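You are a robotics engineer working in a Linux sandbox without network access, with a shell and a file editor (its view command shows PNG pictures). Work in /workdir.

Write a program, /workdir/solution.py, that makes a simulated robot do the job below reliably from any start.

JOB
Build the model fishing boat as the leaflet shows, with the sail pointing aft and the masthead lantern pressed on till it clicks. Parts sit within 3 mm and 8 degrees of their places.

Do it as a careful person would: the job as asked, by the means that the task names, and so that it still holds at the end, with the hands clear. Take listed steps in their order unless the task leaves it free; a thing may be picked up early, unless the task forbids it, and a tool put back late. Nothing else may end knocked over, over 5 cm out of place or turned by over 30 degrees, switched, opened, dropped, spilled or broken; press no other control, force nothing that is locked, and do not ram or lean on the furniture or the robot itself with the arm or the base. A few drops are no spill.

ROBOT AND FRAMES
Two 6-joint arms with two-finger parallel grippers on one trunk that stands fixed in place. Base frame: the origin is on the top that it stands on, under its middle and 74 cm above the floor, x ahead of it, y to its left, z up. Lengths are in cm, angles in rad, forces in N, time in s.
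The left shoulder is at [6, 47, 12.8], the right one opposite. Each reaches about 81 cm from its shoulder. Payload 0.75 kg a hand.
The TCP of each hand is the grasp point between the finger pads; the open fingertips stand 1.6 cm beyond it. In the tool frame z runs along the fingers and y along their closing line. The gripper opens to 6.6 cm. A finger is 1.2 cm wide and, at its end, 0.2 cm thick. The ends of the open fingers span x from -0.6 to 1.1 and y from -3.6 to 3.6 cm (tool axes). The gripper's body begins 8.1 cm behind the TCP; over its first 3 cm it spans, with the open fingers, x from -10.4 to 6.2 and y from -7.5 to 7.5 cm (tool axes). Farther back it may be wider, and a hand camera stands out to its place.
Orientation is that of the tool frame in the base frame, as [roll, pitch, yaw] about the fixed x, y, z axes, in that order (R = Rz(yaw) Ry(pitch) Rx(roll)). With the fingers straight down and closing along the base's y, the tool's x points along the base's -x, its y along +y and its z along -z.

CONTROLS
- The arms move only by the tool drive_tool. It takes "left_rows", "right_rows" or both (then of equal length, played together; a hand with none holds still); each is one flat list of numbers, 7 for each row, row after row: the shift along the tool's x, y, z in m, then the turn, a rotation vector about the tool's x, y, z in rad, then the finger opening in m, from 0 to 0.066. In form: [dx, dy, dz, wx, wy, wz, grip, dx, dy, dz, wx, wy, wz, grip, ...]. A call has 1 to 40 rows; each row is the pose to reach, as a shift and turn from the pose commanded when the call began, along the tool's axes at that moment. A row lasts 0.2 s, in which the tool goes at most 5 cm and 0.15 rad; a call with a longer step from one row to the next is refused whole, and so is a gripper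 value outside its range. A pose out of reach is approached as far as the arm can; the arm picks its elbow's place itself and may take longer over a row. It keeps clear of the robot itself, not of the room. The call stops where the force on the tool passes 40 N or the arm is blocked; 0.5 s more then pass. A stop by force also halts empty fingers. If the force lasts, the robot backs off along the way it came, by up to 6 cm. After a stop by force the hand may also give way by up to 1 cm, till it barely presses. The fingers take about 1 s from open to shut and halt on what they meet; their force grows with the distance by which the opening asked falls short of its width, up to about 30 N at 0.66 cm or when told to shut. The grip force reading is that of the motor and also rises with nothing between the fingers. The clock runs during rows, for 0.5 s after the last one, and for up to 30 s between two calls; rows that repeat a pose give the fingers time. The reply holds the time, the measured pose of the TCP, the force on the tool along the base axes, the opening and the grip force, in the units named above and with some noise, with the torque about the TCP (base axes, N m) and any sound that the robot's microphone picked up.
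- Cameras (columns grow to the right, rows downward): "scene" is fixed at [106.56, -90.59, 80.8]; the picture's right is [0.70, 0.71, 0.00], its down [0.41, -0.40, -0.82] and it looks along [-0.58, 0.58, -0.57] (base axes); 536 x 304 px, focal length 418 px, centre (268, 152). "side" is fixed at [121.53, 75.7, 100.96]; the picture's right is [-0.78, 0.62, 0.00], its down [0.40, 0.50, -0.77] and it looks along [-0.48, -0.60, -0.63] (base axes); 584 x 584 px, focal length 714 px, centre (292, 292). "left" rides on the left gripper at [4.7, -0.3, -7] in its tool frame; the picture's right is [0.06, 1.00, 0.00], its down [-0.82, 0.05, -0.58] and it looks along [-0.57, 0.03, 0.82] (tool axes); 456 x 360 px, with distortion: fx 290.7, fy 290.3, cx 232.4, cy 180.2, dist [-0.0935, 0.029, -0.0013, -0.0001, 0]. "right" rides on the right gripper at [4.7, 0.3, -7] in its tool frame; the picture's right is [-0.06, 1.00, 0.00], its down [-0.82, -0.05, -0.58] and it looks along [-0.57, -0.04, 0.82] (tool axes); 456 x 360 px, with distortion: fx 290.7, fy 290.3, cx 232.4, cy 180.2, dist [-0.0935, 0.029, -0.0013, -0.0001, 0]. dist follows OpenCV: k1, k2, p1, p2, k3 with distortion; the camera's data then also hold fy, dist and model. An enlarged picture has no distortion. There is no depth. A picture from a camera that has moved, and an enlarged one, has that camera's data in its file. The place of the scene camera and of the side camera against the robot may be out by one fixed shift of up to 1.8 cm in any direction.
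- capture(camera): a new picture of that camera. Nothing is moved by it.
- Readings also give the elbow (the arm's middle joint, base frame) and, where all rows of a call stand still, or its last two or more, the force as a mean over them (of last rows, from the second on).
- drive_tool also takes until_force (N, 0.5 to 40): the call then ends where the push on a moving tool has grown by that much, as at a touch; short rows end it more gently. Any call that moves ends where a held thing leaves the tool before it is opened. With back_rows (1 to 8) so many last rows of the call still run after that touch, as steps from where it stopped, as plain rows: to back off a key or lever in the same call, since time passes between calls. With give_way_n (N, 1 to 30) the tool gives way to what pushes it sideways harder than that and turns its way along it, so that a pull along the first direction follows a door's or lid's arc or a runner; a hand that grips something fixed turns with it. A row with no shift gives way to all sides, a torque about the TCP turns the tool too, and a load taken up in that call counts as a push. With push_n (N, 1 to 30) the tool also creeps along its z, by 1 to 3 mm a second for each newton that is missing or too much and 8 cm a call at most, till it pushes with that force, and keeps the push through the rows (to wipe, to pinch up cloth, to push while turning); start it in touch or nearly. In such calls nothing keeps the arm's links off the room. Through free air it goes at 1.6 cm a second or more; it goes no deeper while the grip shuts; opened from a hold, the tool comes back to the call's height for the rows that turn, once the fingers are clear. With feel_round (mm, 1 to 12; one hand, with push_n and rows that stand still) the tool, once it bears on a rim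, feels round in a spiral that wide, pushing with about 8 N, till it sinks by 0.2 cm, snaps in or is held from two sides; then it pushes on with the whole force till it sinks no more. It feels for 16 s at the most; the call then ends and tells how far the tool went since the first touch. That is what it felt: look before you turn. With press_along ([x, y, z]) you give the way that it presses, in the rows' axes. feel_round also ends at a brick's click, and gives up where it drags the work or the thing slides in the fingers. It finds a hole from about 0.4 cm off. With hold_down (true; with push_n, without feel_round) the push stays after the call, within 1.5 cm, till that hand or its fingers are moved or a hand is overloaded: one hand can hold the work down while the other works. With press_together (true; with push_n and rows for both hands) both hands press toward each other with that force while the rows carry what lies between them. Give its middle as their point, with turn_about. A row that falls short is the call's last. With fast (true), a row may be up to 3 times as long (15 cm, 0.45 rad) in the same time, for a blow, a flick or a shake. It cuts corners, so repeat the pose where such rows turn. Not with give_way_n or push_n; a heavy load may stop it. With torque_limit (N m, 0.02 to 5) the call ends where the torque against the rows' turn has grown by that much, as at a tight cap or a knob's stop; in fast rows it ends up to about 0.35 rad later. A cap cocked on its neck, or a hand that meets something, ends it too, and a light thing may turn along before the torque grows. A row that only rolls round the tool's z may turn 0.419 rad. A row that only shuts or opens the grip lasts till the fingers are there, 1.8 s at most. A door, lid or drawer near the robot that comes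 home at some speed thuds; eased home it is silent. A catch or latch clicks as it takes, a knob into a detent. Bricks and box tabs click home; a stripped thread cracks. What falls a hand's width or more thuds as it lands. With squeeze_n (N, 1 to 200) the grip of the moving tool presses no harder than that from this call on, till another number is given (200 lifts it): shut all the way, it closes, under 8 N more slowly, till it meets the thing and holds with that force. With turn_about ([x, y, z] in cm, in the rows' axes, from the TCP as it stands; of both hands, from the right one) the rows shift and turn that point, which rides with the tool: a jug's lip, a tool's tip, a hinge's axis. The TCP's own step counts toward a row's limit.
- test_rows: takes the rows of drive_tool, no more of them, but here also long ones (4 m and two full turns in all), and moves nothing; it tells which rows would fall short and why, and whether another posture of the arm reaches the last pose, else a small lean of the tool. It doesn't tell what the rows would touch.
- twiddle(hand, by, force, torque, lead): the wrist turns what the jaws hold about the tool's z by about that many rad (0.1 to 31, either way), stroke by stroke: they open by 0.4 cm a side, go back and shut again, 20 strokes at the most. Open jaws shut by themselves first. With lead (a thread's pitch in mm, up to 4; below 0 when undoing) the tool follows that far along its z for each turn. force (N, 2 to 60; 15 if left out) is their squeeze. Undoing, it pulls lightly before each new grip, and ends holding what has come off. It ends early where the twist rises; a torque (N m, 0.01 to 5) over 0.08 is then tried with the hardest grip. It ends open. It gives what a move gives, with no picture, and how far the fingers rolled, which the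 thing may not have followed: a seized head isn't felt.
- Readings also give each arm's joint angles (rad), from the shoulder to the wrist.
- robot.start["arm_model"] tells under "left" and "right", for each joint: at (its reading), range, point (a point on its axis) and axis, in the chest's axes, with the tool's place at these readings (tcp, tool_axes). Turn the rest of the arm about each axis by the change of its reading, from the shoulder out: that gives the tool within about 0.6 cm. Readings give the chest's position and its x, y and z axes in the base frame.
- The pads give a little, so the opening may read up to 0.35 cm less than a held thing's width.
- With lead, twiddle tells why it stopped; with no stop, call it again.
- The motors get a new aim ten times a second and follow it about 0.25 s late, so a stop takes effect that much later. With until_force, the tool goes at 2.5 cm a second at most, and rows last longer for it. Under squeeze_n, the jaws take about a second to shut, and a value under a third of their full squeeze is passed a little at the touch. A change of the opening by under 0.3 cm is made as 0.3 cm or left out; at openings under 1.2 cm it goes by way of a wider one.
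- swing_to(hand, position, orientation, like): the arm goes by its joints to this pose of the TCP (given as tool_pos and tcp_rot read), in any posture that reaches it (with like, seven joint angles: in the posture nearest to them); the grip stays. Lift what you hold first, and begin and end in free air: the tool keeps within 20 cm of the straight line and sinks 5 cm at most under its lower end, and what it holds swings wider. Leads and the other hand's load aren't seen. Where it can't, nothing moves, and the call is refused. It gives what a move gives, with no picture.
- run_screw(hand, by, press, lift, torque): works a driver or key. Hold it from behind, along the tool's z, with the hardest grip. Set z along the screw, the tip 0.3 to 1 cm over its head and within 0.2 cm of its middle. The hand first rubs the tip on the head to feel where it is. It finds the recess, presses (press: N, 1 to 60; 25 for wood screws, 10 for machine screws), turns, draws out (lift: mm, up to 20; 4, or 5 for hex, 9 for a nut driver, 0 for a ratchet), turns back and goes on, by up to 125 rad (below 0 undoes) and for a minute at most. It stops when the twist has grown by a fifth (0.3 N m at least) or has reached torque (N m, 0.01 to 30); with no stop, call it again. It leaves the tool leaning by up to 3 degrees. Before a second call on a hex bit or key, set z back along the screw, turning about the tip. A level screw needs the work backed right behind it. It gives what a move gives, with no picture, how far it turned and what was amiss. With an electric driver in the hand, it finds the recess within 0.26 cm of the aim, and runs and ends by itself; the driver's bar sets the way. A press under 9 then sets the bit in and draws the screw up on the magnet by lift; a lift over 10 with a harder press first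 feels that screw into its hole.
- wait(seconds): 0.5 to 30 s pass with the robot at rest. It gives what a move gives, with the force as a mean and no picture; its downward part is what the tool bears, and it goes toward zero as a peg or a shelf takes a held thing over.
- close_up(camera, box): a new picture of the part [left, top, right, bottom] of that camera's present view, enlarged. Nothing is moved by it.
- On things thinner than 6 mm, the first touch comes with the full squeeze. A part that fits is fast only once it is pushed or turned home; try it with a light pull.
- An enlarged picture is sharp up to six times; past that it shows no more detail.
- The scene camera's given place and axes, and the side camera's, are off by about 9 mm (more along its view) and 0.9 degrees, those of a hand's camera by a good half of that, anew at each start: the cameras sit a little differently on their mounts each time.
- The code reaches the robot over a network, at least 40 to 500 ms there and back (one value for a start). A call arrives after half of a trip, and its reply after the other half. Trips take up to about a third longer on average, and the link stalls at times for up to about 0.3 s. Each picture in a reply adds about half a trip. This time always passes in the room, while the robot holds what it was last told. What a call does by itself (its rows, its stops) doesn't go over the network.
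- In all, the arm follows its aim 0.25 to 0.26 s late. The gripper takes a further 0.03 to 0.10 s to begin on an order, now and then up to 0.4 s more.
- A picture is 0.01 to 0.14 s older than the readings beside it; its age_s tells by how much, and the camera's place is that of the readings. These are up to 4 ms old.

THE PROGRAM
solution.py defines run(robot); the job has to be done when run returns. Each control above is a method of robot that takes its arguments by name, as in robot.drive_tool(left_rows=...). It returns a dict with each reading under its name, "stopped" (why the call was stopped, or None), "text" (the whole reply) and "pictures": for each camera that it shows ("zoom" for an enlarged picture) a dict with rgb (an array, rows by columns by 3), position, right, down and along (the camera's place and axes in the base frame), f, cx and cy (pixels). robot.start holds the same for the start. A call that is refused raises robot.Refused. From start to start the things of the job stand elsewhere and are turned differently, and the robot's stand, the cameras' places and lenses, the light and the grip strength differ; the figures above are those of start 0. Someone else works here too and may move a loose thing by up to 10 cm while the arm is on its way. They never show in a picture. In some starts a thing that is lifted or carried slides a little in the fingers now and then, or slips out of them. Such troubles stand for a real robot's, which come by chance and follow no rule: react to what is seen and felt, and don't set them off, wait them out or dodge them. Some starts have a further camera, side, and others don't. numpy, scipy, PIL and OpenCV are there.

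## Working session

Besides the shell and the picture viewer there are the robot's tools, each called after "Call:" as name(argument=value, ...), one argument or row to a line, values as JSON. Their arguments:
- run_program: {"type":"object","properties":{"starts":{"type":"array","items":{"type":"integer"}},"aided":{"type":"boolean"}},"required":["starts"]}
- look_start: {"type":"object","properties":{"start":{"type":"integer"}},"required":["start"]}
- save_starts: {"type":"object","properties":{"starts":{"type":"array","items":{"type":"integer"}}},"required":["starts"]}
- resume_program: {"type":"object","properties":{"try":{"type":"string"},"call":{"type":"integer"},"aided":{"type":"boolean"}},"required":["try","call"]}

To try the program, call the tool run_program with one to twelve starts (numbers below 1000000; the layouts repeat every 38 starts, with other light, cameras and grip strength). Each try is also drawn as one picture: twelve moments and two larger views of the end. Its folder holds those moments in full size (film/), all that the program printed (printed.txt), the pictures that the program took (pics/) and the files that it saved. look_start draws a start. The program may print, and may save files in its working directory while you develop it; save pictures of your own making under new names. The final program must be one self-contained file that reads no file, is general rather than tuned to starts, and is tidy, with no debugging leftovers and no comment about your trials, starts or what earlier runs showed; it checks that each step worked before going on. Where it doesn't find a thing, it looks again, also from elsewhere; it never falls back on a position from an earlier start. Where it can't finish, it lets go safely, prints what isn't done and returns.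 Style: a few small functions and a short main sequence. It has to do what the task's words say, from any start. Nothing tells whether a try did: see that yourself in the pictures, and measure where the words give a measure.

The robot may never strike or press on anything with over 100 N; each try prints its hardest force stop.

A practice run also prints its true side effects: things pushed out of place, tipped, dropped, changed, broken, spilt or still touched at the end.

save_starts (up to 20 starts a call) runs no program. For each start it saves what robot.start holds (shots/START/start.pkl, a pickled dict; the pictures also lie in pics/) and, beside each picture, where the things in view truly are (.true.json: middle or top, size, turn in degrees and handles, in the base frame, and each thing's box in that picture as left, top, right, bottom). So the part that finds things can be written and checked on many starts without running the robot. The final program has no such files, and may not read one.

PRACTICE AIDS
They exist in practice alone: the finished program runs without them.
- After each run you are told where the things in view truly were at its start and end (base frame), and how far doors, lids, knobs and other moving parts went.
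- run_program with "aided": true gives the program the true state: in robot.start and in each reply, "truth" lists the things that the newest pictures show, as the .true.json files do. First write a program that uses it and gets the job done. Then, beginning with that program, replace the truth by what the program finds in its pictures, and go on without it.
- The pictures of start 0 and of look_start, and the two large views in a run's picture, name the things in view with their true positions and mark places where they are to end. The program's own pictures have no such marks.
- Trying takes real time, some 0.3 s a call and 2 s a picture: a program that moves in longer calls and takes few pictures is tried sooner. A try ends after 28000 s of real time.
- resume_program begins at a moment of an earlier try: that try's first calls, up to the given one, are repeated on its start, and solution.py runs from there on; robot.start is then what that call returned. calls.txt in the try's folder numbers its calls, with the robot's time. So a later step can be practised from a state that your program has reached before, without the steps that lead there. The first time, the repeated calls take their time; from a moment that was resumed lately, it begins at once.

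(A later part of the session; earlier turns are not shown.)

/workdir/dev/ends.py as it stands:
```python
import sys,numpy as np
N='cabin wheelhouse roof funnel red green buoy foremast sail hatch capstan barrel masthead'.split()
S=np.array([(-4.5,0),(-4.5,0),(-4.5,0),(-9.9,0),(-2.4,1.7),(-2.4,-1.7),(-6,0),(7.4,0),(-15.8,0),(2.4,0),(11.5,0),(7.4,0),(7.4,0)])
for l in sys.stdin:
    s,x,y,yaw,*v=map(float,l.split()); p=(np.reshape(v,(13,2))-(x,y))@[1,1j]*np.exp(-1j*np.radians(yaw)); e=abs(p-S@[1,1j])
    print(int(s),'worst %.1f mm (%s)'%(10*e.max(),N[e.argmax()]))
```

View /workdir/runs/053_start380018/film.png

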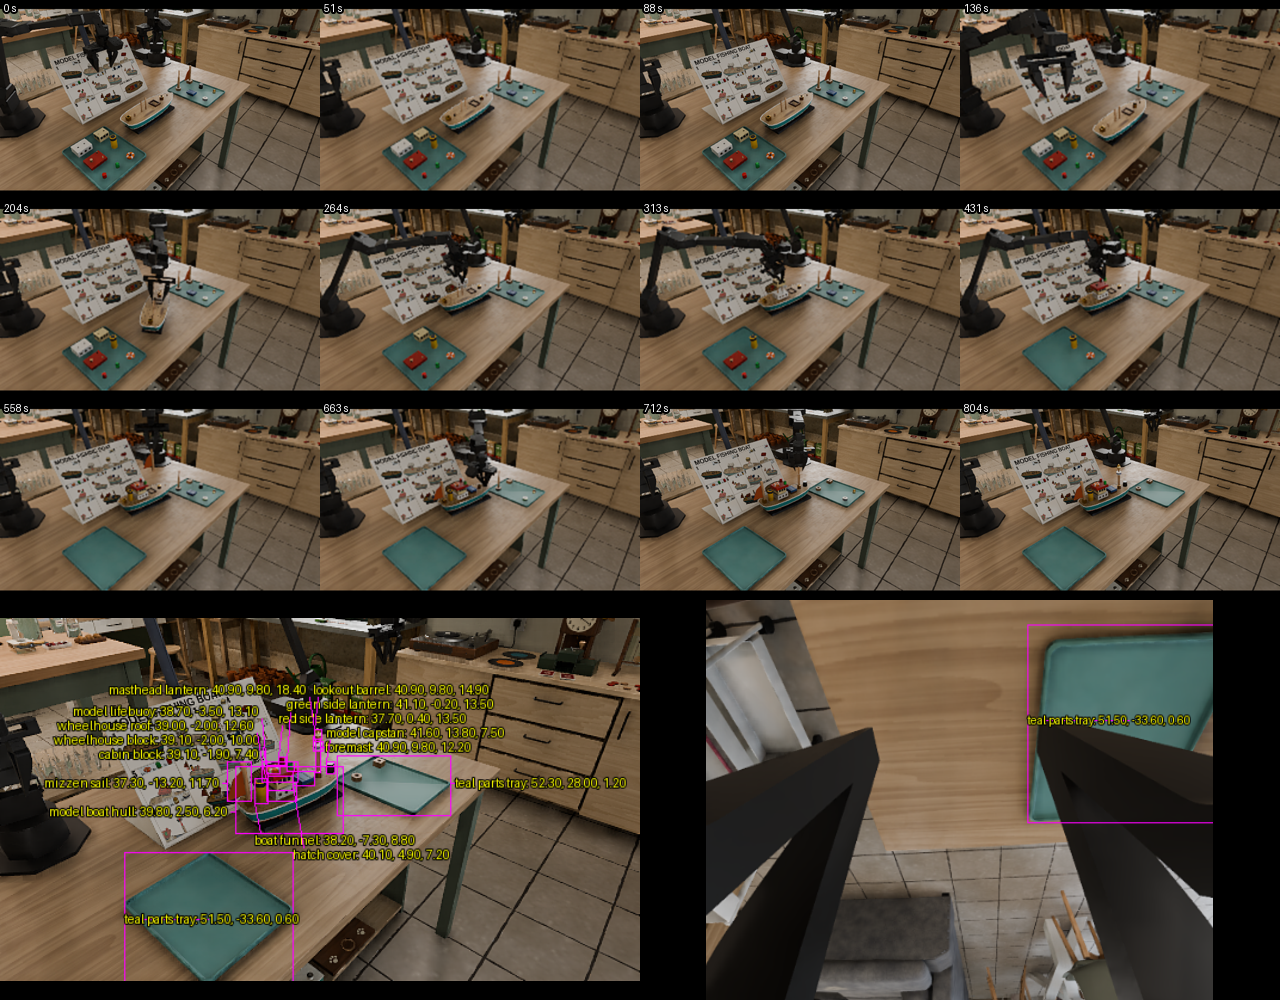

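Call:
run_program(
  starts=[461038,488021,515052,542033,569017,596039,623027],
)

```text
start 461038: the program ran to its end; ended at 878 s after 590 calls; force stops 0; side effects: none; picture: runs/054_start461038/film.png
truly, at the start (base frame, cm): model boat hull middle [44.6, -2.4, 6.2], turned 25.0 degrees; cabin block middle [41.2, -29.6, 1.7], turned 89.0 degrees; wheelhouse block middle [41.3, -20.6, 1.9], turned 89.0 degrees; wheelhouse roof middle [49.7, -29.7, 1.7], turned 89.0 degrees; boat funnel middle [49.3, -20.7, 3.1], turned 89.0 degrees; red side lantern middle [57.6, -31.8, 1.4], turned 89.0 degrees; green side lantern middle [57.7, -26.3, 1.4], turned 89.0 degrees; model lifebuoy middle [57.8, -20.3, 1.0], turned 89.0 degrees; foremast middle [41.1, 33.0, 6.5], turned 89.0 degrees; mizzen sail middle [41.3, 41.5, 6.0], turned 89.0 degrees; hatch cover middle [49.7, 33.3, 1.4], turned 89.0 degrees; model capstan middle [49.9, 42.8, 1.8], turned 89.0 degrees; lookout barrel middle [58.2, 33.1, 1.2], turned 89.0 degrees; masthead lantern middle [58.4, 42.6, 1.6], turned 89.0 degrees; boat leaflet middle [16.0, -8.2, 13.3], turned 88.0 degrees; teal parts tray middle [49.2, -25.7, 0.6], turned 89.0 degrees
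truly, at the end (base frame, cm): model boat hull middle [36.2, 5.8, 6.2], turned 72.0 degrees; cabin block middle [34.8, 1.5, 7.4], turned 72.0 degrees; wheelhouse block middle [34.8, 1.5, 10.0], turned 72.0 degrees; wheelhouse roof middle [34.8, 1.4, 12.6], turned 72.0 degrees; boat funnel middle [33.1, -3.7, 8.8], turned 136.0 degrees; red side lantern middle [33.8, 4.0, 13.5], turned 134.0 degrees; green side lantern middle [37.0, 2.9, 13.5], turned 77.0 degrees; model lifebuoy middle [34.3, 0.0, 13.1], turned 127.0 degrees; foremast middle [38.4, 12.8, 12.2], turned 52.0 degrees; mizzen sail middle [31.3, -9.3, 11.7], turned 72.0 degrees; hatch cover middle [36.9, 8.1, 7.2], turned 72.0 degrees; model capstan middle [39.7, 16.7, 7.5], turned 112.0 degrees; lookout barrel middle [38.5, 12.8, 14.9], turned 60.0 degrees; masthead lantern middle [38.4, 12.8, 18.4], turned 25.0 degrees; teal parts tray middle [49.7, 37.8, 1.2], turned 89.0 degrees; teal parts tray middle [49.2, -25.7, 0.6], turned 89.0 degrees
The boat is built.

start 488021: the program ran to its end; ended at 712 s after 551 calls; force stops 0; side effects: none; picture: runs/054_start488021/film.png
truly, at the start (base frame, cm): model boat hull middle [49.0, -5.0, 6.2], turned 90.0 degrees; cabin block middle [44.6, -38.2, 1.7], turned 88.0 degrees; wheelhouse block middle [44.9, -29.2, 1.9], turned 88.0 degrees; wheelhouse roof middle [53.1, -38.5, 1.7], turned 88.0 degrees; boat funnel middle [52.9, -29.5, 3.1], turned 88.0 degrees; red side lantern middle [61.0, -40.8, 1.4], turned 88.0 degrees; green side lantern middle [61.2, -35.3, 1.4], turned 88.0 degrees; model lifebuoy middle [61.5, -29.3, 1.0], turned 88.0 degrees; foremast middle [44.6, 21.9, 6.5], turned 89.0 degrees; mizzen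 sail middle [44.8, 30.4, 6.0], turned 89.0 degrees; hatch cover middle [53.1, 22.3, 1.4], turned 89.0 degrees; model capstan middle [53.3, 31.8, 1.8], turned 89.0 degrees; lookout barrel middle [61.6, 22.1, 1.2], turned 89.0 degrees; masthead lantern middle [61.8, 31.6, 1.6], turned 89.0 degrees; boat leaflet middle [18.7, -8.8, 13.3], turned 93.0 degrees; teal parts tray middle [52.8, -34.5, 0.6], turned 88.0 degrees
truly, at the end (base frame, cm): model boat hull middle [40.4, 0.9, 6.2], turned 69.0 degrees; cabin block middle [38.8, -3.3, 7.4], turned 69.0 degrees; wheelhouse block middle [38.8, -3.3, 10.0], turned 69.0 degrees; wheelhouse roof middle [38.8, -3.4, 12.6], turned 69.0 degrees; boat funnel middle [36.9, -8.3, 8.8], turned 136.0 degrees; red side lantern middle [37.9, -0.8, 13.5], turned 132.0 degrees; green side lantern middle [41.1, -2.0, 13.5], turned 101.0 degrees; model lifebuoy middle [38.3, -4.8, 13.1], turned 123.0 degrees; foremast middle [43.1, 7.8, 12.2], turned 76.0 degrees; mizzen sail middle [34.7, -13.9, 11.7], turned 69.0 degrees; hatch cover middle [41.3, 3.1, 7.2], turned 68.0 degrees; model capstan middle [44.6, 11.6, 7.5], turned 38.0 degrees; lookout barrel middle [43.1, 7.8, 14.9], turned 60.0 degrees; masthead lantern middle [43.1, 7.8, 18.4], turned 68.0 degrees; teal parts tray middle [52.8, -34.5, 0.6], turned 88.0 degrees; teal parts tray middle [53.2, 26.8, 1.2], turned 89.0 degrees
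The boat is built.

start 515052: the program ran to its end; ended at 722 s after 573 calls; force stops 0; side effects: none; picture: runs/054_start515052/film.png
truly, at the start (base frame, cm): model boat hull middle [49.0, -5.0, 6.2], turned 90.0 degrees; cabin block middle [47.8, -39.9, 1.7], turned 93.0 degrees; wheelhouse block middle [47.3, -30.9, 1.9], turned 93.0 degrees; wheelhouse roof middle [56.3, -39.5, 1.7], turned 93.0 degrees; boat funnel middle [55.3, -30.5, 3.1], turned 93.0 degrees; red side lantern middle [64.4, -41.1, 1.4], turned 93.0 degrees; green side lantern middle [64.1, -35.6, 1.4], turned 93.0 degrees; model lifebuoy middle [63.8, -29.6, 1.0], turned 93.0 degrees; foremast middle [43.4, 24.2, 6.5], turned 91.0 degrees; mizzen sail middle [43.2, 32.7, 6.0], turned 91.0 degrees; hatch cover middle [51.9, 24.9, 1.4], turned 91.0 degrees; model capstan middle [51.6, 34.4, 1.8], turned 91.0 degrees; lookout barrel middle [60.3, 25.1, 1.2], turned 91.0 degrees; masthead lantern middle [60.1, 34.6, 1.6], turned 91.0 degrees
truly, at the end (base frame, cm): model boat hull middle [40.9, 3.4, 6.2], turned 73.0 degrees; cabin block middle [39.5, -0.9, 7.4], turned 73.0 degrees; wheelhouse block middle [39.5, -0.8, 10.0], turned 72.0 degrees; wheelhouse roof middle [39.5, -0.9, 12.6], turned 73.0 degrees; boat funnel middle [37.9, -6.0, 8.8], turned 149.0 degrees; red side lantern middle [38.5, 1.6, 13.5], turned 164.0 degrees; green side lantern middle [41.7, 0.6, 13.5], turned 81.0 degrees; model lifebuoy middle [39.0, -2.3, 13.1], turned 131.0 degrees; foremast middle [43.0, 10.5, 12.2], turned 89.0 degrees; mizzen sail middle [36.1, -11.7, 11.7], turned 73.0 degrees; hatch cover middle [41.6, 5.7, 7.2], turned 73.0 degrees; model capstan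 middle [44.2, 14.5, 7.5], turned 42.0 degrees; lookout barrel middle [43.0, 10.5, 14.9], turned 67.0 degrees; masthead lantern middle [43.0, 10.5, 18.4], turned 59.0 degrees; teal parts tray middle [55.6, -35.5, 0.6], turned 93.0 degrees; teal parts tray middle [51.7, 29.4, 1.2], turned 91.0 degrees
The boat is built.

start 542033: the program ran to its end; ended at 706 s after 568 calls; force stops 0; side effects: none; picture: runs/054_start542033/film.png
truly, at the start (base frame, cm): model boat hull middle [49.3, -1.9, 6.2], turned -170.0 degrees; cabin block middle [44.9, -26.0, 1.7], turned 86.0 degrees; wheelhouse block middle [45.5, -17.0, 1.9], turned 86.0 degrees; wheelhouse roof middle [53.3, -26.6, 1.7], turned 86.0 degrees; boat funnel middle [53.4, -17.5, 3.1], turned 86.0 degrees; red side lantern middle [61.2, -29.1, 1.4], turned 86.0 degrees; green side lantern middle [61.6, -23.6, 1.4], turned 86.0 degrees; model lifebuoy middle [62.0, -17.6, 1.0], turned 86.0 degrees; foremast middle [47.1, 34.0, 6.5], turned 89.0 degrees; mizzen sail middle [47.2, 42.5, 6.0], turned 89.0 degrees; hatch cover middle [55.6, 34.3, 1.4], turned 89.0 degrees; model capstan middle [55.7, 43.8, 1.8], turned 89.0 degrees; lookout barrel middle [64.1, 34.2, 1.2], turned 89.0 degrees; masthead lantern middle [64.2, 43.7, 1.6], turned 89.0 degrees; boat leaflet middle [19.8, 0.0, 13.3], turned 90.0 degrees; teal parts tray middle [55.7, 38.8, 1.2], turned 89.0 degrees
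truly, at the end (base frame, cm): model boat hull middle [37.7, 8.1, 6.2], turned 94.0 degrees; cabin block middle [38.0, 3.7, 7.4], turned 94.0 degrees; wheelhouse block middle [38.0, 3.7, 10.0], turned 94.0 degrees; wheelhouse roof middle [38.0, 3.6, 12.6], turned 92.0 degrees; boat funnel middle [38.4, -1.7, 8.8], turned 142.0 degrees; red side lantern middle [36.2, 5.6, 13.5], turned 136.0 degrees; green side lantern middle [39.6, 5.7, 13.5], turned 99.0 degrees; model lifebuoy middle [38.1, 2.1, 13.1], turned 121.0 degrees; foremast middle [37.2, 15.5, 12.2], turned 65.0 degrees; mizzen sail middle [38.7, -7.7, 11.7], turned 94.0 degrees; hatch cover middle [37.6, 10.5, 7.2], turned 93.0 degrees; model capstan middle [37.0, 19.6, 7.5], turned 57.0 degrees; lookout barrel middle [37.2, 15.5, 14.9], turned 56.0 degrees; masthead lantern middle [37.2, 15.5, 18.4], turned 46.0 degrees; teal parts tray middle [55.6, 38.8, 1.2], turned 89.0 degrees; teal parts tray middle [53.1, -22.5, 0.6], turned 86.0 degrees
The boat is built.

start 569017: the program ran to its end; ended at 772 s after 622 calls; force stops 0; side effects: none; picture: runs/054_start569017/film.png
truly, at the start (base frame, cm): model boat hull middle [49.0, 5.0, 6.2], turned 90.0 degrees; cabin block middle [45.2, -32.6, 1.7], turned 99.0 degrees; wheelhouse block middle [43.8, -23.7, 1.9], turned 99.0 degrees; wheelhouse roof middle [53.6, -31.2, 1.7], turned 99.0 degrees; boat funnel middle [51.7, -22.4, 3.1], turned 99.0 degrees; red side lantern middle [61.8, -31.9, 1.4], turned 99.0 degrees; green side lantern middle [60.9, -26.5, 1.4], turned 99.0 degrees; model lifebuoy middle [60.0, -20.5, 1.0], turned 99.0 degrees; foremast middle [45.7, 33.7, 6.5], turned 86.0 degrees; mizzen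 sail middle [46.3, 42.2, 6.0], turned 86.0 degrees; hatch cover middle [54.2, 33.6, 1.4], turned 86.0 degrees; model capstan middle [54.9, 43.1, 1.8], turned 86.0 degrees; lookout barrel middle [62.7, 33.0, 1.2], turned 86.0 degrees; masthead lantern middle [63.4, 42.5, 1.6], turned 86.0 degrees; boat leaflet middle [20.2, -3.1, 13.3], turned 100.0 degrees; teal parts tray middle [52.5, -27.3, 0.6], turned 99.0 degrees
truly, at the end (base frame, cm): model boat hull middle [43.4, 6.2, 6.2], turned 72.0 degrees; cabin block middle [42.1, 1.9, 7.4], turned 72.0 degrees; wheelhouse block middle [42.0, 1.9, 10.0], turned 72.0 degrees; wheelhouse roof middle [42.0, 1.9, 12.6], turned 71.0 degrees; boat funnel middle [40.4, -3.2, 8.8], turned 147.0 degrees; red side lantern middle [41.1, 4.4, 13.5], turned 142.0 degrees; green side lantern middle [44.3, 3.3, 13.5], turned 37.0 degrees; model lifebuoy middle [41.5, 0.4, 13.1], turned 137.0 degrees; foremast middle [45.8, 13.2, 12.2], turned 67.0 degrees; mizzen sail middle [38.5, -8.9, 11.7], turned 72.0 degrees; hatch cover middle [44.2, 8.5, 7.2], turned 72.0 degrees; model capstan middle [47.0, 17.1, 7.5], turned 6.0 degrees; lookout barrel middle [45.7, 13.2, 14.9], turned 56.0 degrees; masthead lantern middle [45.8, 13.2, 18.4], turned 30.0 degrees; teal parts tray middle [54.5, 38.1, 1.2], turned 86.0 degrees; teal parts tray middle [52.5, -27.3, 0.6], turned 99.0 degrees
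Trouble: the green lantern is not seen where it should be
The boat is built.

start 596039: the program ran to its end; ended at 836 s after 657 calls; force stops 0; side effects: none; picture: runs/054_start596039/film.png
truly, at the start (base frame, cm): model boat hull middle [49.1, -12.1, 6.2], turned 17.0 degrees; cabin block middle [47.5, -41.0, 1.7], turned 89.0 degrees; wheelhouse block middle [47.7, -32.0, 1.9], turned 89.0 degrees; wheelhouse roof middle [56.0, -41.2, 1.7], turned 89.0 degrees; boat funnel middle [55.7, -32.2, 3.1], turned 89.0 degrees; red side lantern middle [64.0, -43.4, 1.4], turned 89.0 degrees; green side lantern middle [64.1, -37.9, 1.4], turned 89.0 degrees; model lifebuoy middle [64.2, -31.9, 1.0], turned 89.0 degrees; foremast middle [46.3, 22.8, 6.5], turned 89.0 degrees; mizzen sail middle [46.5, 31.3, 6.0], turned 89.0 degrees; hatch cover middle [54.8, 23.1, 1.4], turned 89.0 degrees; model capstan middle [55.0, 32.6, 1.8], turned 89.0 degrees; lookout barrel middle [63.3, 23.0, 1.2], turned 89.0 degrees; masthead lantern middle [63.5, 32.5, 1.6], turned 89.0 degrees
truly, at the end (base frame, cm): model boat hull middle [39.6, 1.2, 6.2], turned 71.0 degrees; cabin block middle [38.2, -3.1, 7.4], turned 71.0 degrees; wheelhouse block middle [38.2, -3.1, 10.0], turned 71.0 degrees; wheelhouse roof middle [38.2, -3.1, 12.6], turned 72.0 degrees; boat funnel middle [36.5, -8.2, 8.8], turned 148.0 degrees; red side lantern middle [37.2, -0.6, 13.5], turned 144.0 degrees; green side lantern middle [40.5, -1.6, 13.5], turned 87.0 degrees; model lifebuoy middle [37.7, -4.6, 13.1], turned 126.0 degrees; foremast middle [42.0, 8.2, 12.2], turned 68.0 degrees; mizzen sail middle [34.6, -13.9, 11.7], turned 71.0 degrees; hatch cover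 middle [40.4, 3.4, 7.2], turned 71.0 degrees; model capstan middle [43.3, 12.1, 7.5], turned 45.0 degrees; lookout barrel middle [42.0, 8.2, 14.9], turned 67.0 degrees; masthead lantern middle [42.0, 8.1, 18.4], turned 74.0 degrees; teal parts tray middle [55.6, -37.2, 0.6], turned 89.0 degrees; teal parts tray middle [54.8, 27.6, 1.2], turned 89.0 degrees
Trouble: the hatch cover is not seen where it should be
The boat is built.

start 623027: the program ran to its end; ended at 748 s after 587 calls; force stops 0; side effects: none; picture: runs/054_start623027/film.png
truly, at the start (base frame, cm): model boat hull middle [51.3, 2.8, 6.2], turned -9.0 degrees; cabin block middle [46.9, -27.7, 1.7], turned 84.0 degrees; wheelhouse block middle [47.8, -18.7, 1.9], turned 84.0 degrees; wheelhouse roof middle [55.4, -28.5, 1.7], turned 84.0 degrees; boat funnel middle [55.7, -19.5, 3.1], turned 84.0 degrees; red side lantern middle [63.1, -31.3, 1.4], turned 84.0 degrees; green side lantern middle [63.7, -25.8, 1.4], turned 84.0 degrees; model lifebuoy middle [64.3, -19.8, 1.0], turned 84.0 degrees; foremast middle [43.5, 31.0, 6.5], turned 90.0 degrees; mizzen sail middle [43.5, 39.5, 6.0], turned 90.0 degrees; hatch cover middle [52.0, 31.5, 1.4], turned 90.0 degrees; model capstan middle [52.0, 41.0, 1.8], turned 90.0 degrees; lookout barrel middle [60.5, 31.5, 1.2], turned 90.0 degrees; masthead lantern middle [60.5, 41.0, 1.6], turned 90.0 degrees; boat leaflet middle [18.9, 3.7, 13.3], turned 96.0 degrees; teal parts tray middle [52.0, 36.0, 1.2], turned 90.0 degrees
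truly, at the end (base frame, cm): model boat hull middle [37.7, 7.2, 6.2], turned 88.0 degrees; cabin block middle [37.5, 2.7, 7.4], turned 87.0 degrees; wheelhouse block middle [37.5, 2.7, 10.0], turned 88.0 degrees; wheelhouse roof middle [37.5, 2.7, 12.6], turned 88.0 degrees; boat funnel middle [37.3, -2.7, 8.8], turned 137.0 degrees; red side lantern middle [35.9, 4.8, 13.5], turned 136.0 degrees; green side lantern middle [39.2, 4.7, 13.5], turned 111.0 degrees; model lifebuoy middle [37.4, 1.2, 13.1], turned 113.0 degrees; foremast middle [38.0, 14.6, 12.2], turned 61.0 degrees; mizzen sail middle [37.0, -8.7, 11.7], turned 88.0 degrees; hatch cover middle [37.8, 9.6, 7.2], turned 87.0 degrees; model capstan middle [38.2, 18.7, 7.5], turned 19.0 degrees; lookout barrel middle [38.1, 14.6, 14.9], turned 62.0 degrees; masthead lantern middle [38.0, 14.6, 18.4], turned 44.0 degrees; teal parts tray middle [52.0, 36.1, 1.2], turned 90.0 degrees; teal parts tray middle [55.3, -24.5, 0.6], turned 84.0 degrees
The boat is built.
```

```bash
cd /workdir && python dev/ends.py <<'EOF'
461038 36.2 5.8 72 34.8 1.5 34.8 1.5 34.8 1.4 33.1 -3.7 33.8 4.0 37.0 2.9 34.3 0.0 38.4 12.8 31.3 -9.3 36.9 8.1 39.7 16.7 38.5 12.8 38.4 12.8
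488021 40.4 0.9 69 38.8 -3.3 38.8 -3.3 38.8 -3.4 36.9 -8.3 37.9 -0.8 41.1 -2.0 38.3 -4.8 43.1 7.8 34.7 -13.9 41.3 3.1 44.6 11.6 43.1 7.8 43.1 7.8
515052 40.9 3.4 73 39.5 -0.9 39.5 -0.8 39.5 -0.9 37.9 -6.0 38.5 1.6 41.7 0.6 39.0 -2.3 43.0 10.5 36.1 -11.7 41.6 5.7 44.2 14.5 43.0 10.5 43.0 10.5
542033 37.7 8.1 94 38.0 3.7 38.0 3.7 38.0 3.6 38.4 -1.7 36.2 5.6 39.6 5.7 38.1 2.1 37.2 15.5 38.7 -7.7 37.6 10.5 37.0 19.6 37.2 15.5 37.2 15.5
569017 43.4 6.2 72 42.1 1.9 42.0 1.9 42.0 1.9 40.4 -3.2 41.1 4.4 44.3 3.3 41.5 0.4 45.8 13.2 38.5 -8.9 44.2 8.5 47.0 17.1 45.7 13.2 45.8 13.2
596039 39.6 1.2 71 38.2 -3.1 38.2 -3.1 38.2 -3.1 36.5 -8.2 37.2 -0.6 40.5 -1.6 37.7 -4.6 42.0 8.2 34.6 -13.9 40.4 3.4 43.3 12.1 42.0 8.2 42.0 8.1
623027 37.7 7.2 88 37.5 2.7 37.5 2.7 37.5 2.7 37.3 -2.7 35.9 4.8 39.2 4.7 37.4 1.2 38.0 14.6 37.0 -8.7 37.8 9.6 38.2 18.7 38.1 14.6 38.0 14.6
EOF
python - <<'EOF'
import glob,cv2,numpy as np
rows=[]
for d in sorted(glob.glob('runs/05[34]_*')):
    L=[l.split() for l in open(d+'/calls.txt')]
    sw=[int(l[0]) for l in L if l[3]=='swing_to'][2:]
    print(d,sw)
    if sw:
        n=sum(l[3] in('capture','close_up') for l in L[:sw[0]])
        f=sorted(glob.glob(d+'/pics/*.png')); f=[x for x in f if '/000_' not in x]
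        print(len(f),sum(l[3] in('capture','close_up') for l in L),[x[-14:] for x in f[n-4:n]])
        rows.append(np.hstack([cv2.resize(cv2.imread(x),(340,270)) for x in f[n-4:n]]))
cv2.imwrite('tmp/z.png',np.vstack(rows))
EOF
```

```text
461038 worst 1.2 mm (roof)
488021 worst 1.1 mm (buoy)
515052 worst 1.8 mm (sail)
542033 worst 1.3 mm (green)
569017 worst 1.2 mm (foremast)
596039 worst 2.2 mm (sail)
623027 worst 1.8 mm (sail)
runs/053_start299029 []
runs/053_start326012 []
runs/053_start353034 []
runs/053_start380018 [45, 50]
375 375 ['s/047_side.png', 's/051_left.png', 's/052_zoom.png', 's/053_zoom.png']
runs/053_start407038 [46, 49]
378 378 ['s/046_side.png', '/049_right.png', 's/050_zoom.png', 's/051_zoom.png']
runs/053_start434019 []
runs/054_start461038 []
runs/054_start488021 []
runs/054_start515052 []
runs/054_start542033 []
runs/054_start569017 [216, 219]
366 366 ['s/233_side.png', '/235_right.png', 's/236_zoom.png', 's/237_zoom.png']
runs/054_start596039 [398, 403]
390 390 ['s/424_side.png', 's/426_left.png', 's/427_zoom.png', 's/428_zoom.png']
runs/054_start623027 []
```

View /workdir/tmp/z.png

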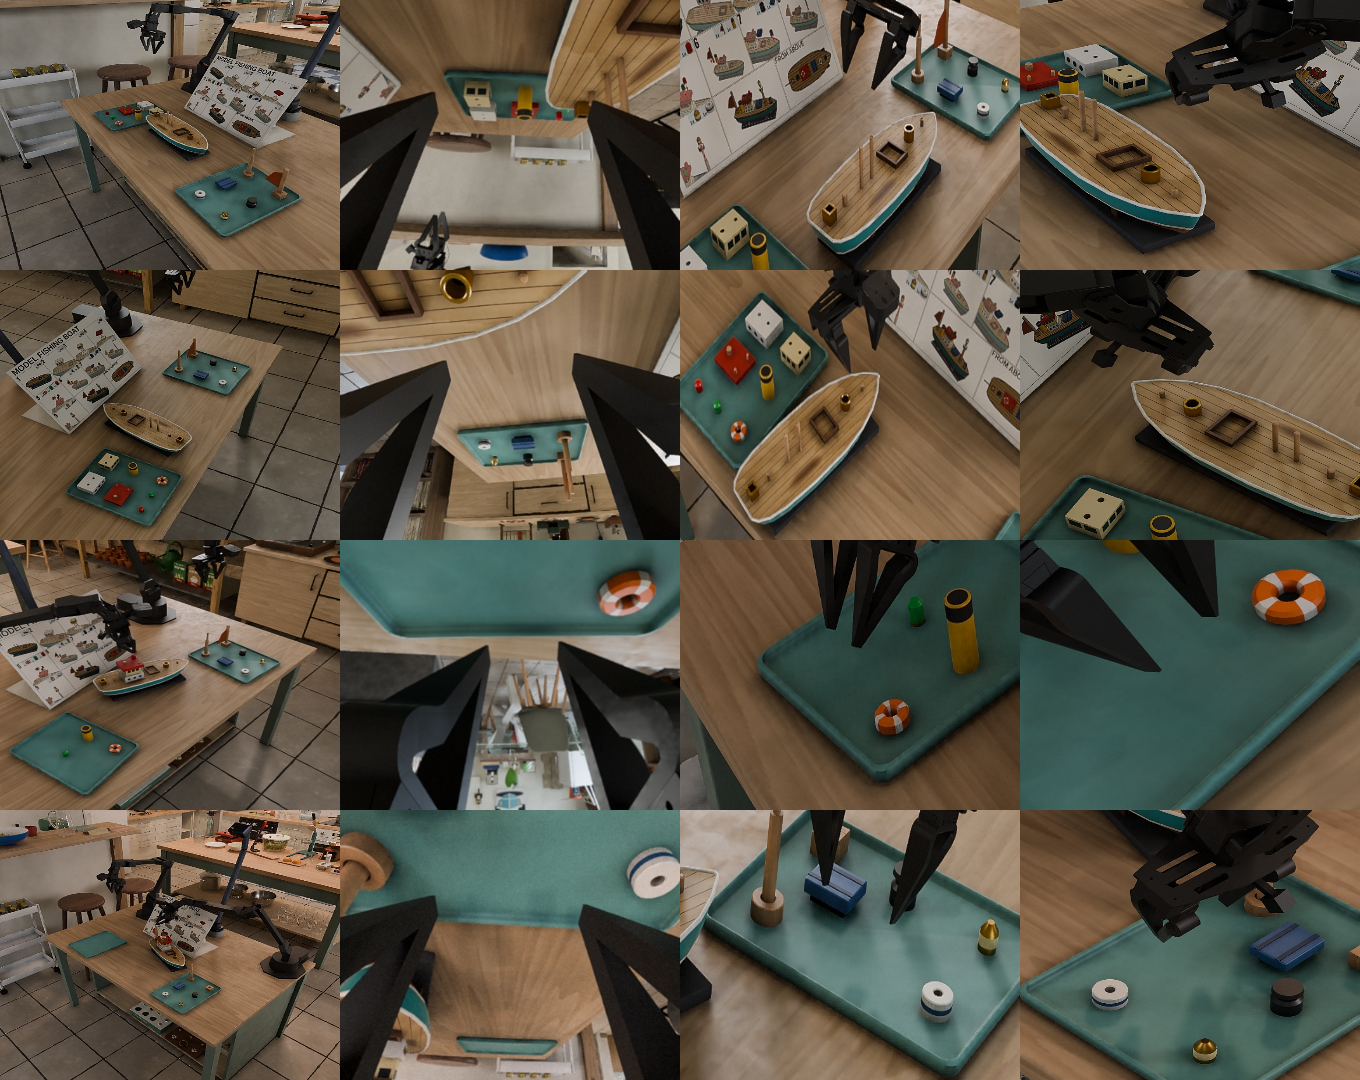

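Call:
run_program(
  starts=[650023,677048,704037,731056,758037,785057],
)

```text
start 650023: the program ran to its end; ended at 921 s after 643 calls; force stops 0; side effects: none; picture: runs/055_start650023/film.png
truly, at the start (base frame, cm): model boat hull middle [50.4, -12.7, 6.2], turned -22.0 degrees; cabin block middle [44.0, -40.0, 1.7], turned 90.0 degrees; wheelhouse block middle [44.0, -31.0, 1.9], turned 90.0 degrees; wheelhouse roof middle [52.5, -40.0, 1.7], turned 90.0 degrees; boat funnel middle [52.0, -31.0, 3.1], turned 90.0 degrees; red side lantern middle [60.5, -42.0, 1.4], turned 90.0 degrees; green side lantern middle [60.5, -36.5, 1.4], turned 90.0 degrees; model lifebuoy middle [60.5, -30.5, 1.0], turned 90.0 degrees; foremast middle [44.9, 22.1, 6.5], turned 88.0 degrees; mizzen sail middle [45.3, 30.6, 6.0], turned 88.0 degrees; hatch cover middle [53.5, 22.3, 1.4], turned 88.0 degrees; model capstan middle [53.8, 31.8, 1.8], turned 88.0 degrees; lookout barrel middle [61.9, 21.9, 1.2], turned 88.0 degrees; masthead lantern middle [62.3, 31.4, 1.6], turned 88.0 degrees; boat leaflet middle [19.9, -0.8, 13.3], turned 89.0 degrees; teal parts tray middle [53.6, 26.8, 1.2], turned 88.0 degrees
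truly, at the end (base frame, cm): model boat hull middle [37.2, 2.4, 6.2], turned 83.0 degrees; cabin block middle [36.7, -2.1, 7.4], turned 83.0 degrees; wheelhouse block middle [36.7, -2.1, 10.0], turned 83.0 degrees; wheelhouse roof middle [36.7, -2.1, 12.6], turned 83.0 degrees; boat funnel middle [36.0, -7.5, 8.8], turned 157.0 degrees; red side lantern middle [35.2, 0.1, 13.5], turned 138.0 degrees; green side lantern middle [38.6, -0.2, 13.5], turned 111.0 degrees; model lifebuoy middle [36.5, -3.6, 13.1], turned 127.0 degrees; foremast middle [38.0, 9.7, 12.2], turned 87.0 degrees; mizzen sail middle [35.4, -13.4, 11.7], turned 83.0 degrees; hatch cover middle [37.5, 4.8, 7.2], turned 83.0 degrees; model capstan middle [38.5, 13.8, 7.5], turned 32.0 degrees; lookout barrel middle [38.0, 9.7, 14.9], turned 64.0 degrees; masthead lantern middle [38.0, 9.7, 18.4], turned 59.0 degrees; teal parts tray middle [52.0, -36.0, 0.6], turned 90.0 degrees; teal parts tray middle [53.7, 26.8, 1.2], turned 87.0 degrees
Trouble: the cabin is not seen where it should be
The boat is built.

start 677048: the program ran to its end; ended at 793 s after 603 calls; force stops 0; side effects: none; picture: runs/055_start677048/film.png
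truly, at the start (base frame, cm): model boat hull middle [49.4, -7.8, 6.2], turned -7.0 degrees; cabin block middle [44.5, -36.7, 1.7], turned 86.0 degrees; wheelhouse block middle [45.2, -27.7, 1.9], turned 86.0 degrees; wheelhouse roof middle [53.0, -37.3, 1.7], turned 86.0 degrees; boat funnel middle [53.2, -28.3, 3.1], turned 86.0 degrees; red side lantern middle [60.8, -39.9, 1.4], turned 86.0 degrees; green side lantern middle [61.2, -34.4, 1.4], turned 86.0 degrees; model lifebuoy middle [61.7, -28.4, 1.0], turned 86.0 degrees; foremast middle [43.6, 21.8, 6.5], turned 90.0 degrees; mizzen sail middle [43.6, 30.3, 6.0], turned 90.0 degrees; hatch cover middle [52.1, 22.2, 1.4], turned 90.0 degrees; model capstan middle [52.1, 31.7, 1.8], turned 90.0 degrees; lookout barrel middle [60.6, 22.2, 1.2], turned 90.0 degrees; masthead lantern middle [60.6, 31.7, 1.6], turned 90.0 degrees; boat leaflet middle [18.9, -0.4, 13.3], turned 98.0 degrees; teal parts tray middle [52.8, -33.3, 0.6], turned 86.0 degrees
truly, at the end (base frame, cm): model boat hull middle [41.1, 0.6, 6.2], turned 66.0 degrees; cabin block middle [39.2, -3.5, 7.4], turned 66.0 degrees; wheelhouse block middle [39.3, -3.4, 10.0], turned 66.0 degrees; wheelhouse roof middle [39.2, -3.5, 12.6], turned 67.0 degrees; boat funnel middle [37.0, -8.4, 8.8], turned 134.0 degrees; red side lantern middle [38.5, -0.9, 13.5], turned 129.0 degrees; green side lantern middle [41.6, -2.1, 13.5], turned 90.0 degrees; model lifebuoy middle [38.6, -4.9, 13.1], turned 118.0 degrees; foremast middle [44.1, 7.4, 12.2], turned 76.0 degrees; mizzen sail middle [34.7, -13.9, 11.7], turned 66.0 degrees; hatch cover middle [42.0, 2.9, 7.2], turned 66.0 degrees; model capstan middle [45.7, 11.2, 7.5], turned 40.0 degrees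; lookout barrel middle [44.1, 7.4, 14.9], turned 66.0 degrees; masthead lantern middle [44.1, 7.4, 18.4], turned 67.0 degrees; teal parts tray middle [52.8, -33.3, 0.6], turned 86.0 degrees; teal parts tray middle [52.1, 26.8, 1.2], turned 90.0 degrees
The boat is built.

start 704037: the program ran to its end; ended at 887 s after 671 calls; force stops 0; side effects: none; picture: runs/055_start704037/film.png
truly, at the start (base frame, cm): model boat hull middle [50.9, -12.1, 6.2], turned 177.0 degrees; cabin block middle [45.1, -36.5, 1.7], turned 94.0 degrees; wheelhouse block middle [44.6, -27.6, 1.9], turned 94.0 degrees; wheelhouse roof middle [53.6, -36.0, 1.7], turned 94.0 degrees; boat funnel middle [52.5, -27.0, 3.1], turned 94.0 degrees; red side lantern middle [61.7, -37.5, 1.4], turned 94.0 degrees; green side lantern middle [61.4, -32.0, 1.4], turned 94.0 degrees; model lifebuoy middle [61.0, -26.0, 1.0], turned 94.0 degrees; foremast middle [46.9, 22.7, 6.5], turned 92.0 degrees; mizzen sail middle [46.5, 31.2, 6.0], turned 92.0 degrees; hatch cover middle [55.4, 23.5, 1.4], turned 92.0 degrees; model capstan middle [55.0, 33.0, 1.8], turned 92.0 degrees; lookout barrel middle [63.9, 23.9, 1.2], turned 92.0 degrees; masthead lantern middle [63.5, 33.4, 1.6], turned 92.0 degrees; boat leaflet middle [19.6, -12.8, 13.3], turned 85.0 degrees; teal parts tray middle [52.9, -32.0, 0.6], turned 94.0 degrees
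truly, at the end (base frame, cm): model boat hull middle [38.4, 3.2, 6.2], turned 82.0 degrees; cabin block middle [37.8, -1.3, 7.4], turned 83.0 degrees; wheelhouse block middle [37.8, -1.2, 10.0], turned 83.0 degrees; wheelhouse roof middle [37.8, -1.3, 12.6], turned 84.0 degrees; boat funnel middle [37.1, -6.6, 8.8], turned 155.0 degrees; red side lantern middle [36.3, 1.0, 13.5], turned 137.0 degrees; green side lantern middle [39.7, 0.6, 13.5], turned 116.0 degrees; model lifebuoy middle [37.6, -2.8, 13.1], turned 120.0 degrees; foremast middle [39.4, 10.6, 12.2], turned 82.0 degrees; mizzen sail middle [36.3, -12.5, 11.7], turned 82.0 degrees; hatch cover middle [38.7, 5.6, 7.2], turned 82.0 degrees; model capstan middle [39.9, 14.7, 7.5], turned 56.0 degrees; lookout barrel middle [39.4, 10.6, 14.9], turned 80.0 degrees; masthead lantern middle [39.4, 10.6, 18.4], turned 76.0 degrees; teal parts tray middle [52.9, -32.0, 0.6], turned 94.0 degrees; teal parts tray middle [55.2, 28.0, 1.2], turned 92.0 degrees
Trouble: the hull is not seen where it should be
The boat is built.

start 731056: the program ran to its end; ended at 706 s after 574 calls; force stops 0; side effects: none; picture: runs/055_start731056/film.png
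truly, at the start (base frame, cm): model boat hull middle [49.0, -5.0, 6.2], turned 90.0 degrees; cabin block middle [47.9, -39.8, 1.7], turned 99.0 degrees; wheelhouse block middle [46.5, -30.9, 1.9], turned 99.0 degrees; wheelhouse roof middle [56.3, -38.4, 1.7], turned 99.0 degrees; boat funnel middle [54.4, -29.6, 3.1], turned 99.0 degrees; red side lantern middle [64.5, -39.2, 1.4], turned 99.0 degrees; green side lantern middle [63.6, -33.8, 1.4], turned 99.0 degrees; model lifebuoy middle [62.7, -27.8, 1.0], turned 99.0 degrees; foremast middle [45.1, 24.0, 6.5], turned 90.0 degrees; mizzen sail middle [45.1, 32.6, 6.0], turned 90.0 degrees; hatch cover middle [53.6, 24.6, 1.4], turned 90.0 degrees; model capstan middle [53.6, 34.1, 1.8], turned 90.0 degrees; lookout barrel middle [62.1, 24.6, 1.2], turned 90.0 degrees; masthead lantern middle [62.1, 34.1, 1.6], turned 90.0 degrees; boat leaflet middle [18.2, -0.4, 13.3], turned 95.0 degrees; teal parts tray middle [53.6, 29.1, 1.2], turned 90.0 degrees
truly, at the end (base frame, cm): model boat hull middle [40.9, 3.2, 6.2], turned 73.0 degrees; cabin block middle [39.6, -1.1, 7.4], turned 73.0 degrees; wheelhouse block middle [39.6, -1.1, 10.0], turned 73.0 degrees; wheelhouse roof middle [39.6, -1.2, 12.6], turned 74.0 degrees; boat funnel middle [38.0, -6.3, 8.8], turned 147.0 degrees; red side lantern middle [38.5, 1.3, 13.5], turned 154.0 degrees; green side lantern middle [41.8, 0.4, 13.5], turned 97.0 degrees; model lifebuoy middle [39.2, -2.6, 13.1], turned 122.0 degrees; foremast middle [43.1, 10.3, 12.2], turned 77.0 degrees; mizzen sail middle [36.3, -12.0, 11.7], turned 73.0 degrees; hatch cover middle [41.6, 5.5, 7.2], turned 73.0 degrees; model capstan middle [44.3, 14.2, 7.5], turned 46.0 degrees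; lookout barrel middle [43.1, 10.3, 14.9], turned 69.0 degrees; masthead lantern middle [43.1, 10.3, 18.4], turned 61.0 degrees; teal parts tray middle [55.1, -34.6, 0.6], turned 99.0 degrees; teal parts tray middle [53.6, 29.1, 1.2], turned 90.0 degrees
The boat is built.

start 758037: the program ran to its end; ended at 1025 s after 678 calls; force stops 0; side effects: none; picture: runs/055_start758037/film.png
truly, at the start (base frame, cm): model boat hull middle [49.0, -5.0, 6.2], turned 90.0 degrees; cabin block middle [45.5, -37.6, 1.7], turned 88.0 degrees; wheelhouse block middle [45.8, -28.6, 1.9], turned 88.0 degrees; wheelhouse roof middle [54.0, -37.9, 1.7], turned 88.0 degrees; boat funnel middle [53.8, -28.9, 3.1], turned 88.0 degrees; red side lantern middle [61.9, -40.2, 1.4], turned 88.0 degrees; green side lantern middle [62.1, -34.7, 1.4], turned 88.0 degrees; model lifebuoy middle [62.3, -28.7, 1.0], turned 88.0 degrees; foremast middle [43.5, 21.0, 6.5], turned 90.0 degrees; mizzen sail middle [43.5, 29.5, 6.0], turned 90.0 degrees; hatch cover middle [52.0, 21.5, 1.4], turned 90.0 degrees; model capstan middle [52.0, 31.0, 1.8], turned 90.0 degrees; lookout barrel middle [60.5, 21.5, 1.2], turned 90.0 degrees; masthead lantern middle [60.5, 31.0, 1.6], turned 90.0 degrees
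truly, at the end (base frame, cm): model boat hull middle [39.1, 0.2, 6.2], turned 72.0 degrees; cabin block middle [37.8, -4.1, 7.4], turned 72.0 degrees; wheelhouse block middle [37.7, -4.1, 10.0], turned 72.0 degrees; wheelhouse roof middle [37.7, -4.1, 12.6], turned 71.0 degrees; boat funnel middle [36.0, -9.3, 8.8], turned 138.0 degrees; red side lantern middle [36.8, -1.6, 13.5], turned 135.0 degrees; green side lantern middle [40.0, -2.7, 13.5], turned 89.0 degrees; model lifebuoy middle [37.2, -5.6, 13.1], turned 113.0 degrees; foremast middle [41.4, 7.2, 12.2], turned 82.0 degrees; mizzen sail middle [34.2, -14.9, 11.7], turned 72.0 degrees; hatch cover middle [39.9, 2.4, 7.2], turned 72.0 degrees; model capstan middle [42.6, 11.1, 7.5], turned 47.0 degrees; lookout barrel middle [41.4, 7.2, 14.9], turned 77.0 degrees; masthead lantern middle [41.4, 7.2, 18.4], turned 60.0 degrees; teal parts tray middle [53.6, -33.9, 0.6], turned 88.0 degrees; teal parts tray middle [52.0, 26.0, 1.2], turned 90.0 degrees
Trouble: the held thing left the tool
The boat is built.

start 785057: the program ran to its end; ended at 956 s after 673 calls; force stops 0; side effects: none; picture: runs/055_start785057/film.png
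truly, at the start (base frame, cm): model boat hull middle [47.6, -12.5, 6.2], turned -22.0 degrees; cabin block middle [44.6, -40.0, 1.7], turned 87.0 degrees; wheelhouse block middle [45.1, -31.0, 1.9], turned 87.0 degrees; wheelhouse roof middle [53.0, -40.5, 1.7], turned 87.0 degrees; boat funnel middle [53.1, -31.5, 3.1], turned 87.0 degrees; red side lantern middle [60.9, -43.0, 1.4], turned 87.0 degrees; green side lantern middle [61.2, -37.5, 1.4], turned 87.0 degrees; model lifebuoy middle [61.6, -31.5, 1.0], turned 87.0 degrees; foremast middle [45.0, 22.9, 6.5], turned 97.0 degrees; mizzen sail middle [44.0, 31.3, 6.0], turned 97.0 degrees; hatch cover middle [53.4, 24.4, 1.4], turned 97.0 degrees; model capstan middle [52.3, 33.8, 1.8], turned 97.0 degrees; lookout barrel middle [61.8, 25.4, 1.2], turned 97.0 degrees; masthead lantern middle [60.7, 34.8, 1.6], turned 97.0 degrees; boat leaflet middle [18.1, -6.1, 13.3], turned 93.0 degrees; teal parts tray middle [52.9, 28.8, 1.2], turned 97.0 degrees
truly, at the end (base frame, cm): model boat hull middle [34.7, 5.2, 6.2], turned 93.0 degrees; cabin block middle [34.9, 0.7, 7.4], turned 92.0 degrees; wheelhouse block middle [34.9, 0.7, 10.0], turned 92.0 degrees; wheelhouse roof middle [34.9, 0.7, 12.6], turned 92.0 degrees; boat funnel middle [35.1, -4.7, 8.8], turned 161.0 degrees; red side lantern middle [33.2, 2.7, 13.5], turned 148.0 degrees; green side lantern middle [36.5, 2.8, 13.5], turned 21.0 degrees; model lifebuoy middle [34.9, -0.9, 13.1], turned 131.0 degrees; foremast middle [34.4, 12.6, 12.2], turned 81.0 degrees; mizzen sail middle [35.5, -10.6, 11.7], turned 93.0 degrees; hatch cover middle [34.6, 7.6, 7.2], turned 92.0 degrees; model capstan middle [34.2, 16.7, 7.5], turned 34.0 degrees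; lookout barrel middle [34.3, 12.6, 14.9], turned 75.0 degrees; masthead lantern middle [34.4, 12.6, 18.4], turned 57.0 degrees; teal parts tray middle [52.8, -36.5, 0.6], turned 87.0 degrees; teal parts tray middle [52.8, 28.8, 1.2], turned 97.0 degrees
Trouble: the green lantern is not seen where it should be
The boat is built.
```

```bash
cd /workdir && python dev/ends.py <<'EOF'
650023 37.2 2.4 83 36.7 -2.1 36.7 -2.1 36.7 -2.1 36.0 -7.5 35.2 0.1 38.6 -0.2 36.5 -3.6 38.0 9.7 35.4 -13.4 37.5 4.8 38.5 13.8 38.0 9.7 38.0 9.7
677048 41.1 0.6 66 39.2 -3.5 39.3 -3.4 39.2 -3.5 37.0 -8.4 38.5 -0.9 41.6 -2.1 38.6 -4.9 44.1 7.4 34.7 -13.9 42.0 2.9 45.7 11.2 44.1 7.4 44.1 7.4
704037 38.4 3.2 82 37.8 -1.3 37.8 -1.2 37.8 -1.3 37.1 -6.6 36.3 1.0 39.7 0.6 37.6 -2.8 39.4 10.6 36.3 -12.5 38.7 5.6 39.9 14.7 39.4 10.6 39.4 10.6
731056 40.9 3.2 73 39.6 -1.1 39.6 -1.1 39.6 -1.2 38.0 -6.3 38.5 1.3 41.8 0.4 39.2 -2.6 43.1 10.3 36.3 -12.0 41.6 5.5 44.3 14.2 43.1 10.3 43.1 10.3
758037 39.1 0.2 72 37.8 -4.1 37.7 -4.1 37.7 -4.1 36.0 -9.3 36.8 -1.6 40.0 -2.7 37.2 -5.6 41.4 7.2 34.2 -14.9 39.9 2.4 42.6 11.1 41.4 7.2 41.4 7.2
785057 34.7 5.2 93 34.9 0.7 34.9 0.7 34.9 0.7 35.1 -4.7 33.2 2.7 36.5 2.8 34.9 -0.9 34.4 12.6 35.5 -10.6 34.6 7.6 34.2 16.7 34.3 12.6 34.4 12.6
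EOF
python - <<'EOF'
import glob,cv2,numpy as np
rows=[]
for d in sorted(glob.glob('runs/055_*')):
    L=[l.split() for l in open(d+'/calls.txt')]
    sw=[int(l[0]) for l in L if l[3]=='swing_to'][2:]
    print(d,sw,[L[k-1][1] for k in sw])
    if sw:
        n=sum(l[3] in('capture','close_up') for l in L[:sw[0]])
        f=sorted(glob.glob(d+'/pics/*.png')); f=[x for x in f if '/000_' not in x]
        rows.append(np.hstack([cv2.resize(cv2.imread(x),(300,220)) for x in f[n-3:n+2]]))
        if '758037' in d: rows.append(np.hstack([cv2.resize(cv2.imread(x),(300,220)) for x in f[n+5:n+10]]))
cv2.imwrite('tmp/z.png',np.vstack(rows))
EOF
```

```text
650023 worst 1.7 mm (sail)
677048 worst 2.0 mm (green)
704037 worst 1.5 mm (capstan)
731056 worst 1.3 mm (red)
758037 worst 1.0 mm (buoy)
785057 worst 1.6 mm (buoy)
runs/055_start650023 [112, 115] ['259.5', '262.6']
runs/055_start677048 [] []
runs/055_start704037 [44, 47] ['111.7', '114.6']
runs/055_start731056 [] []
runs/055_start758037 [178, 181] ['351.5', '354.9']
runs/055_start785057 [248, 251] ['397.8', '401.0']
```

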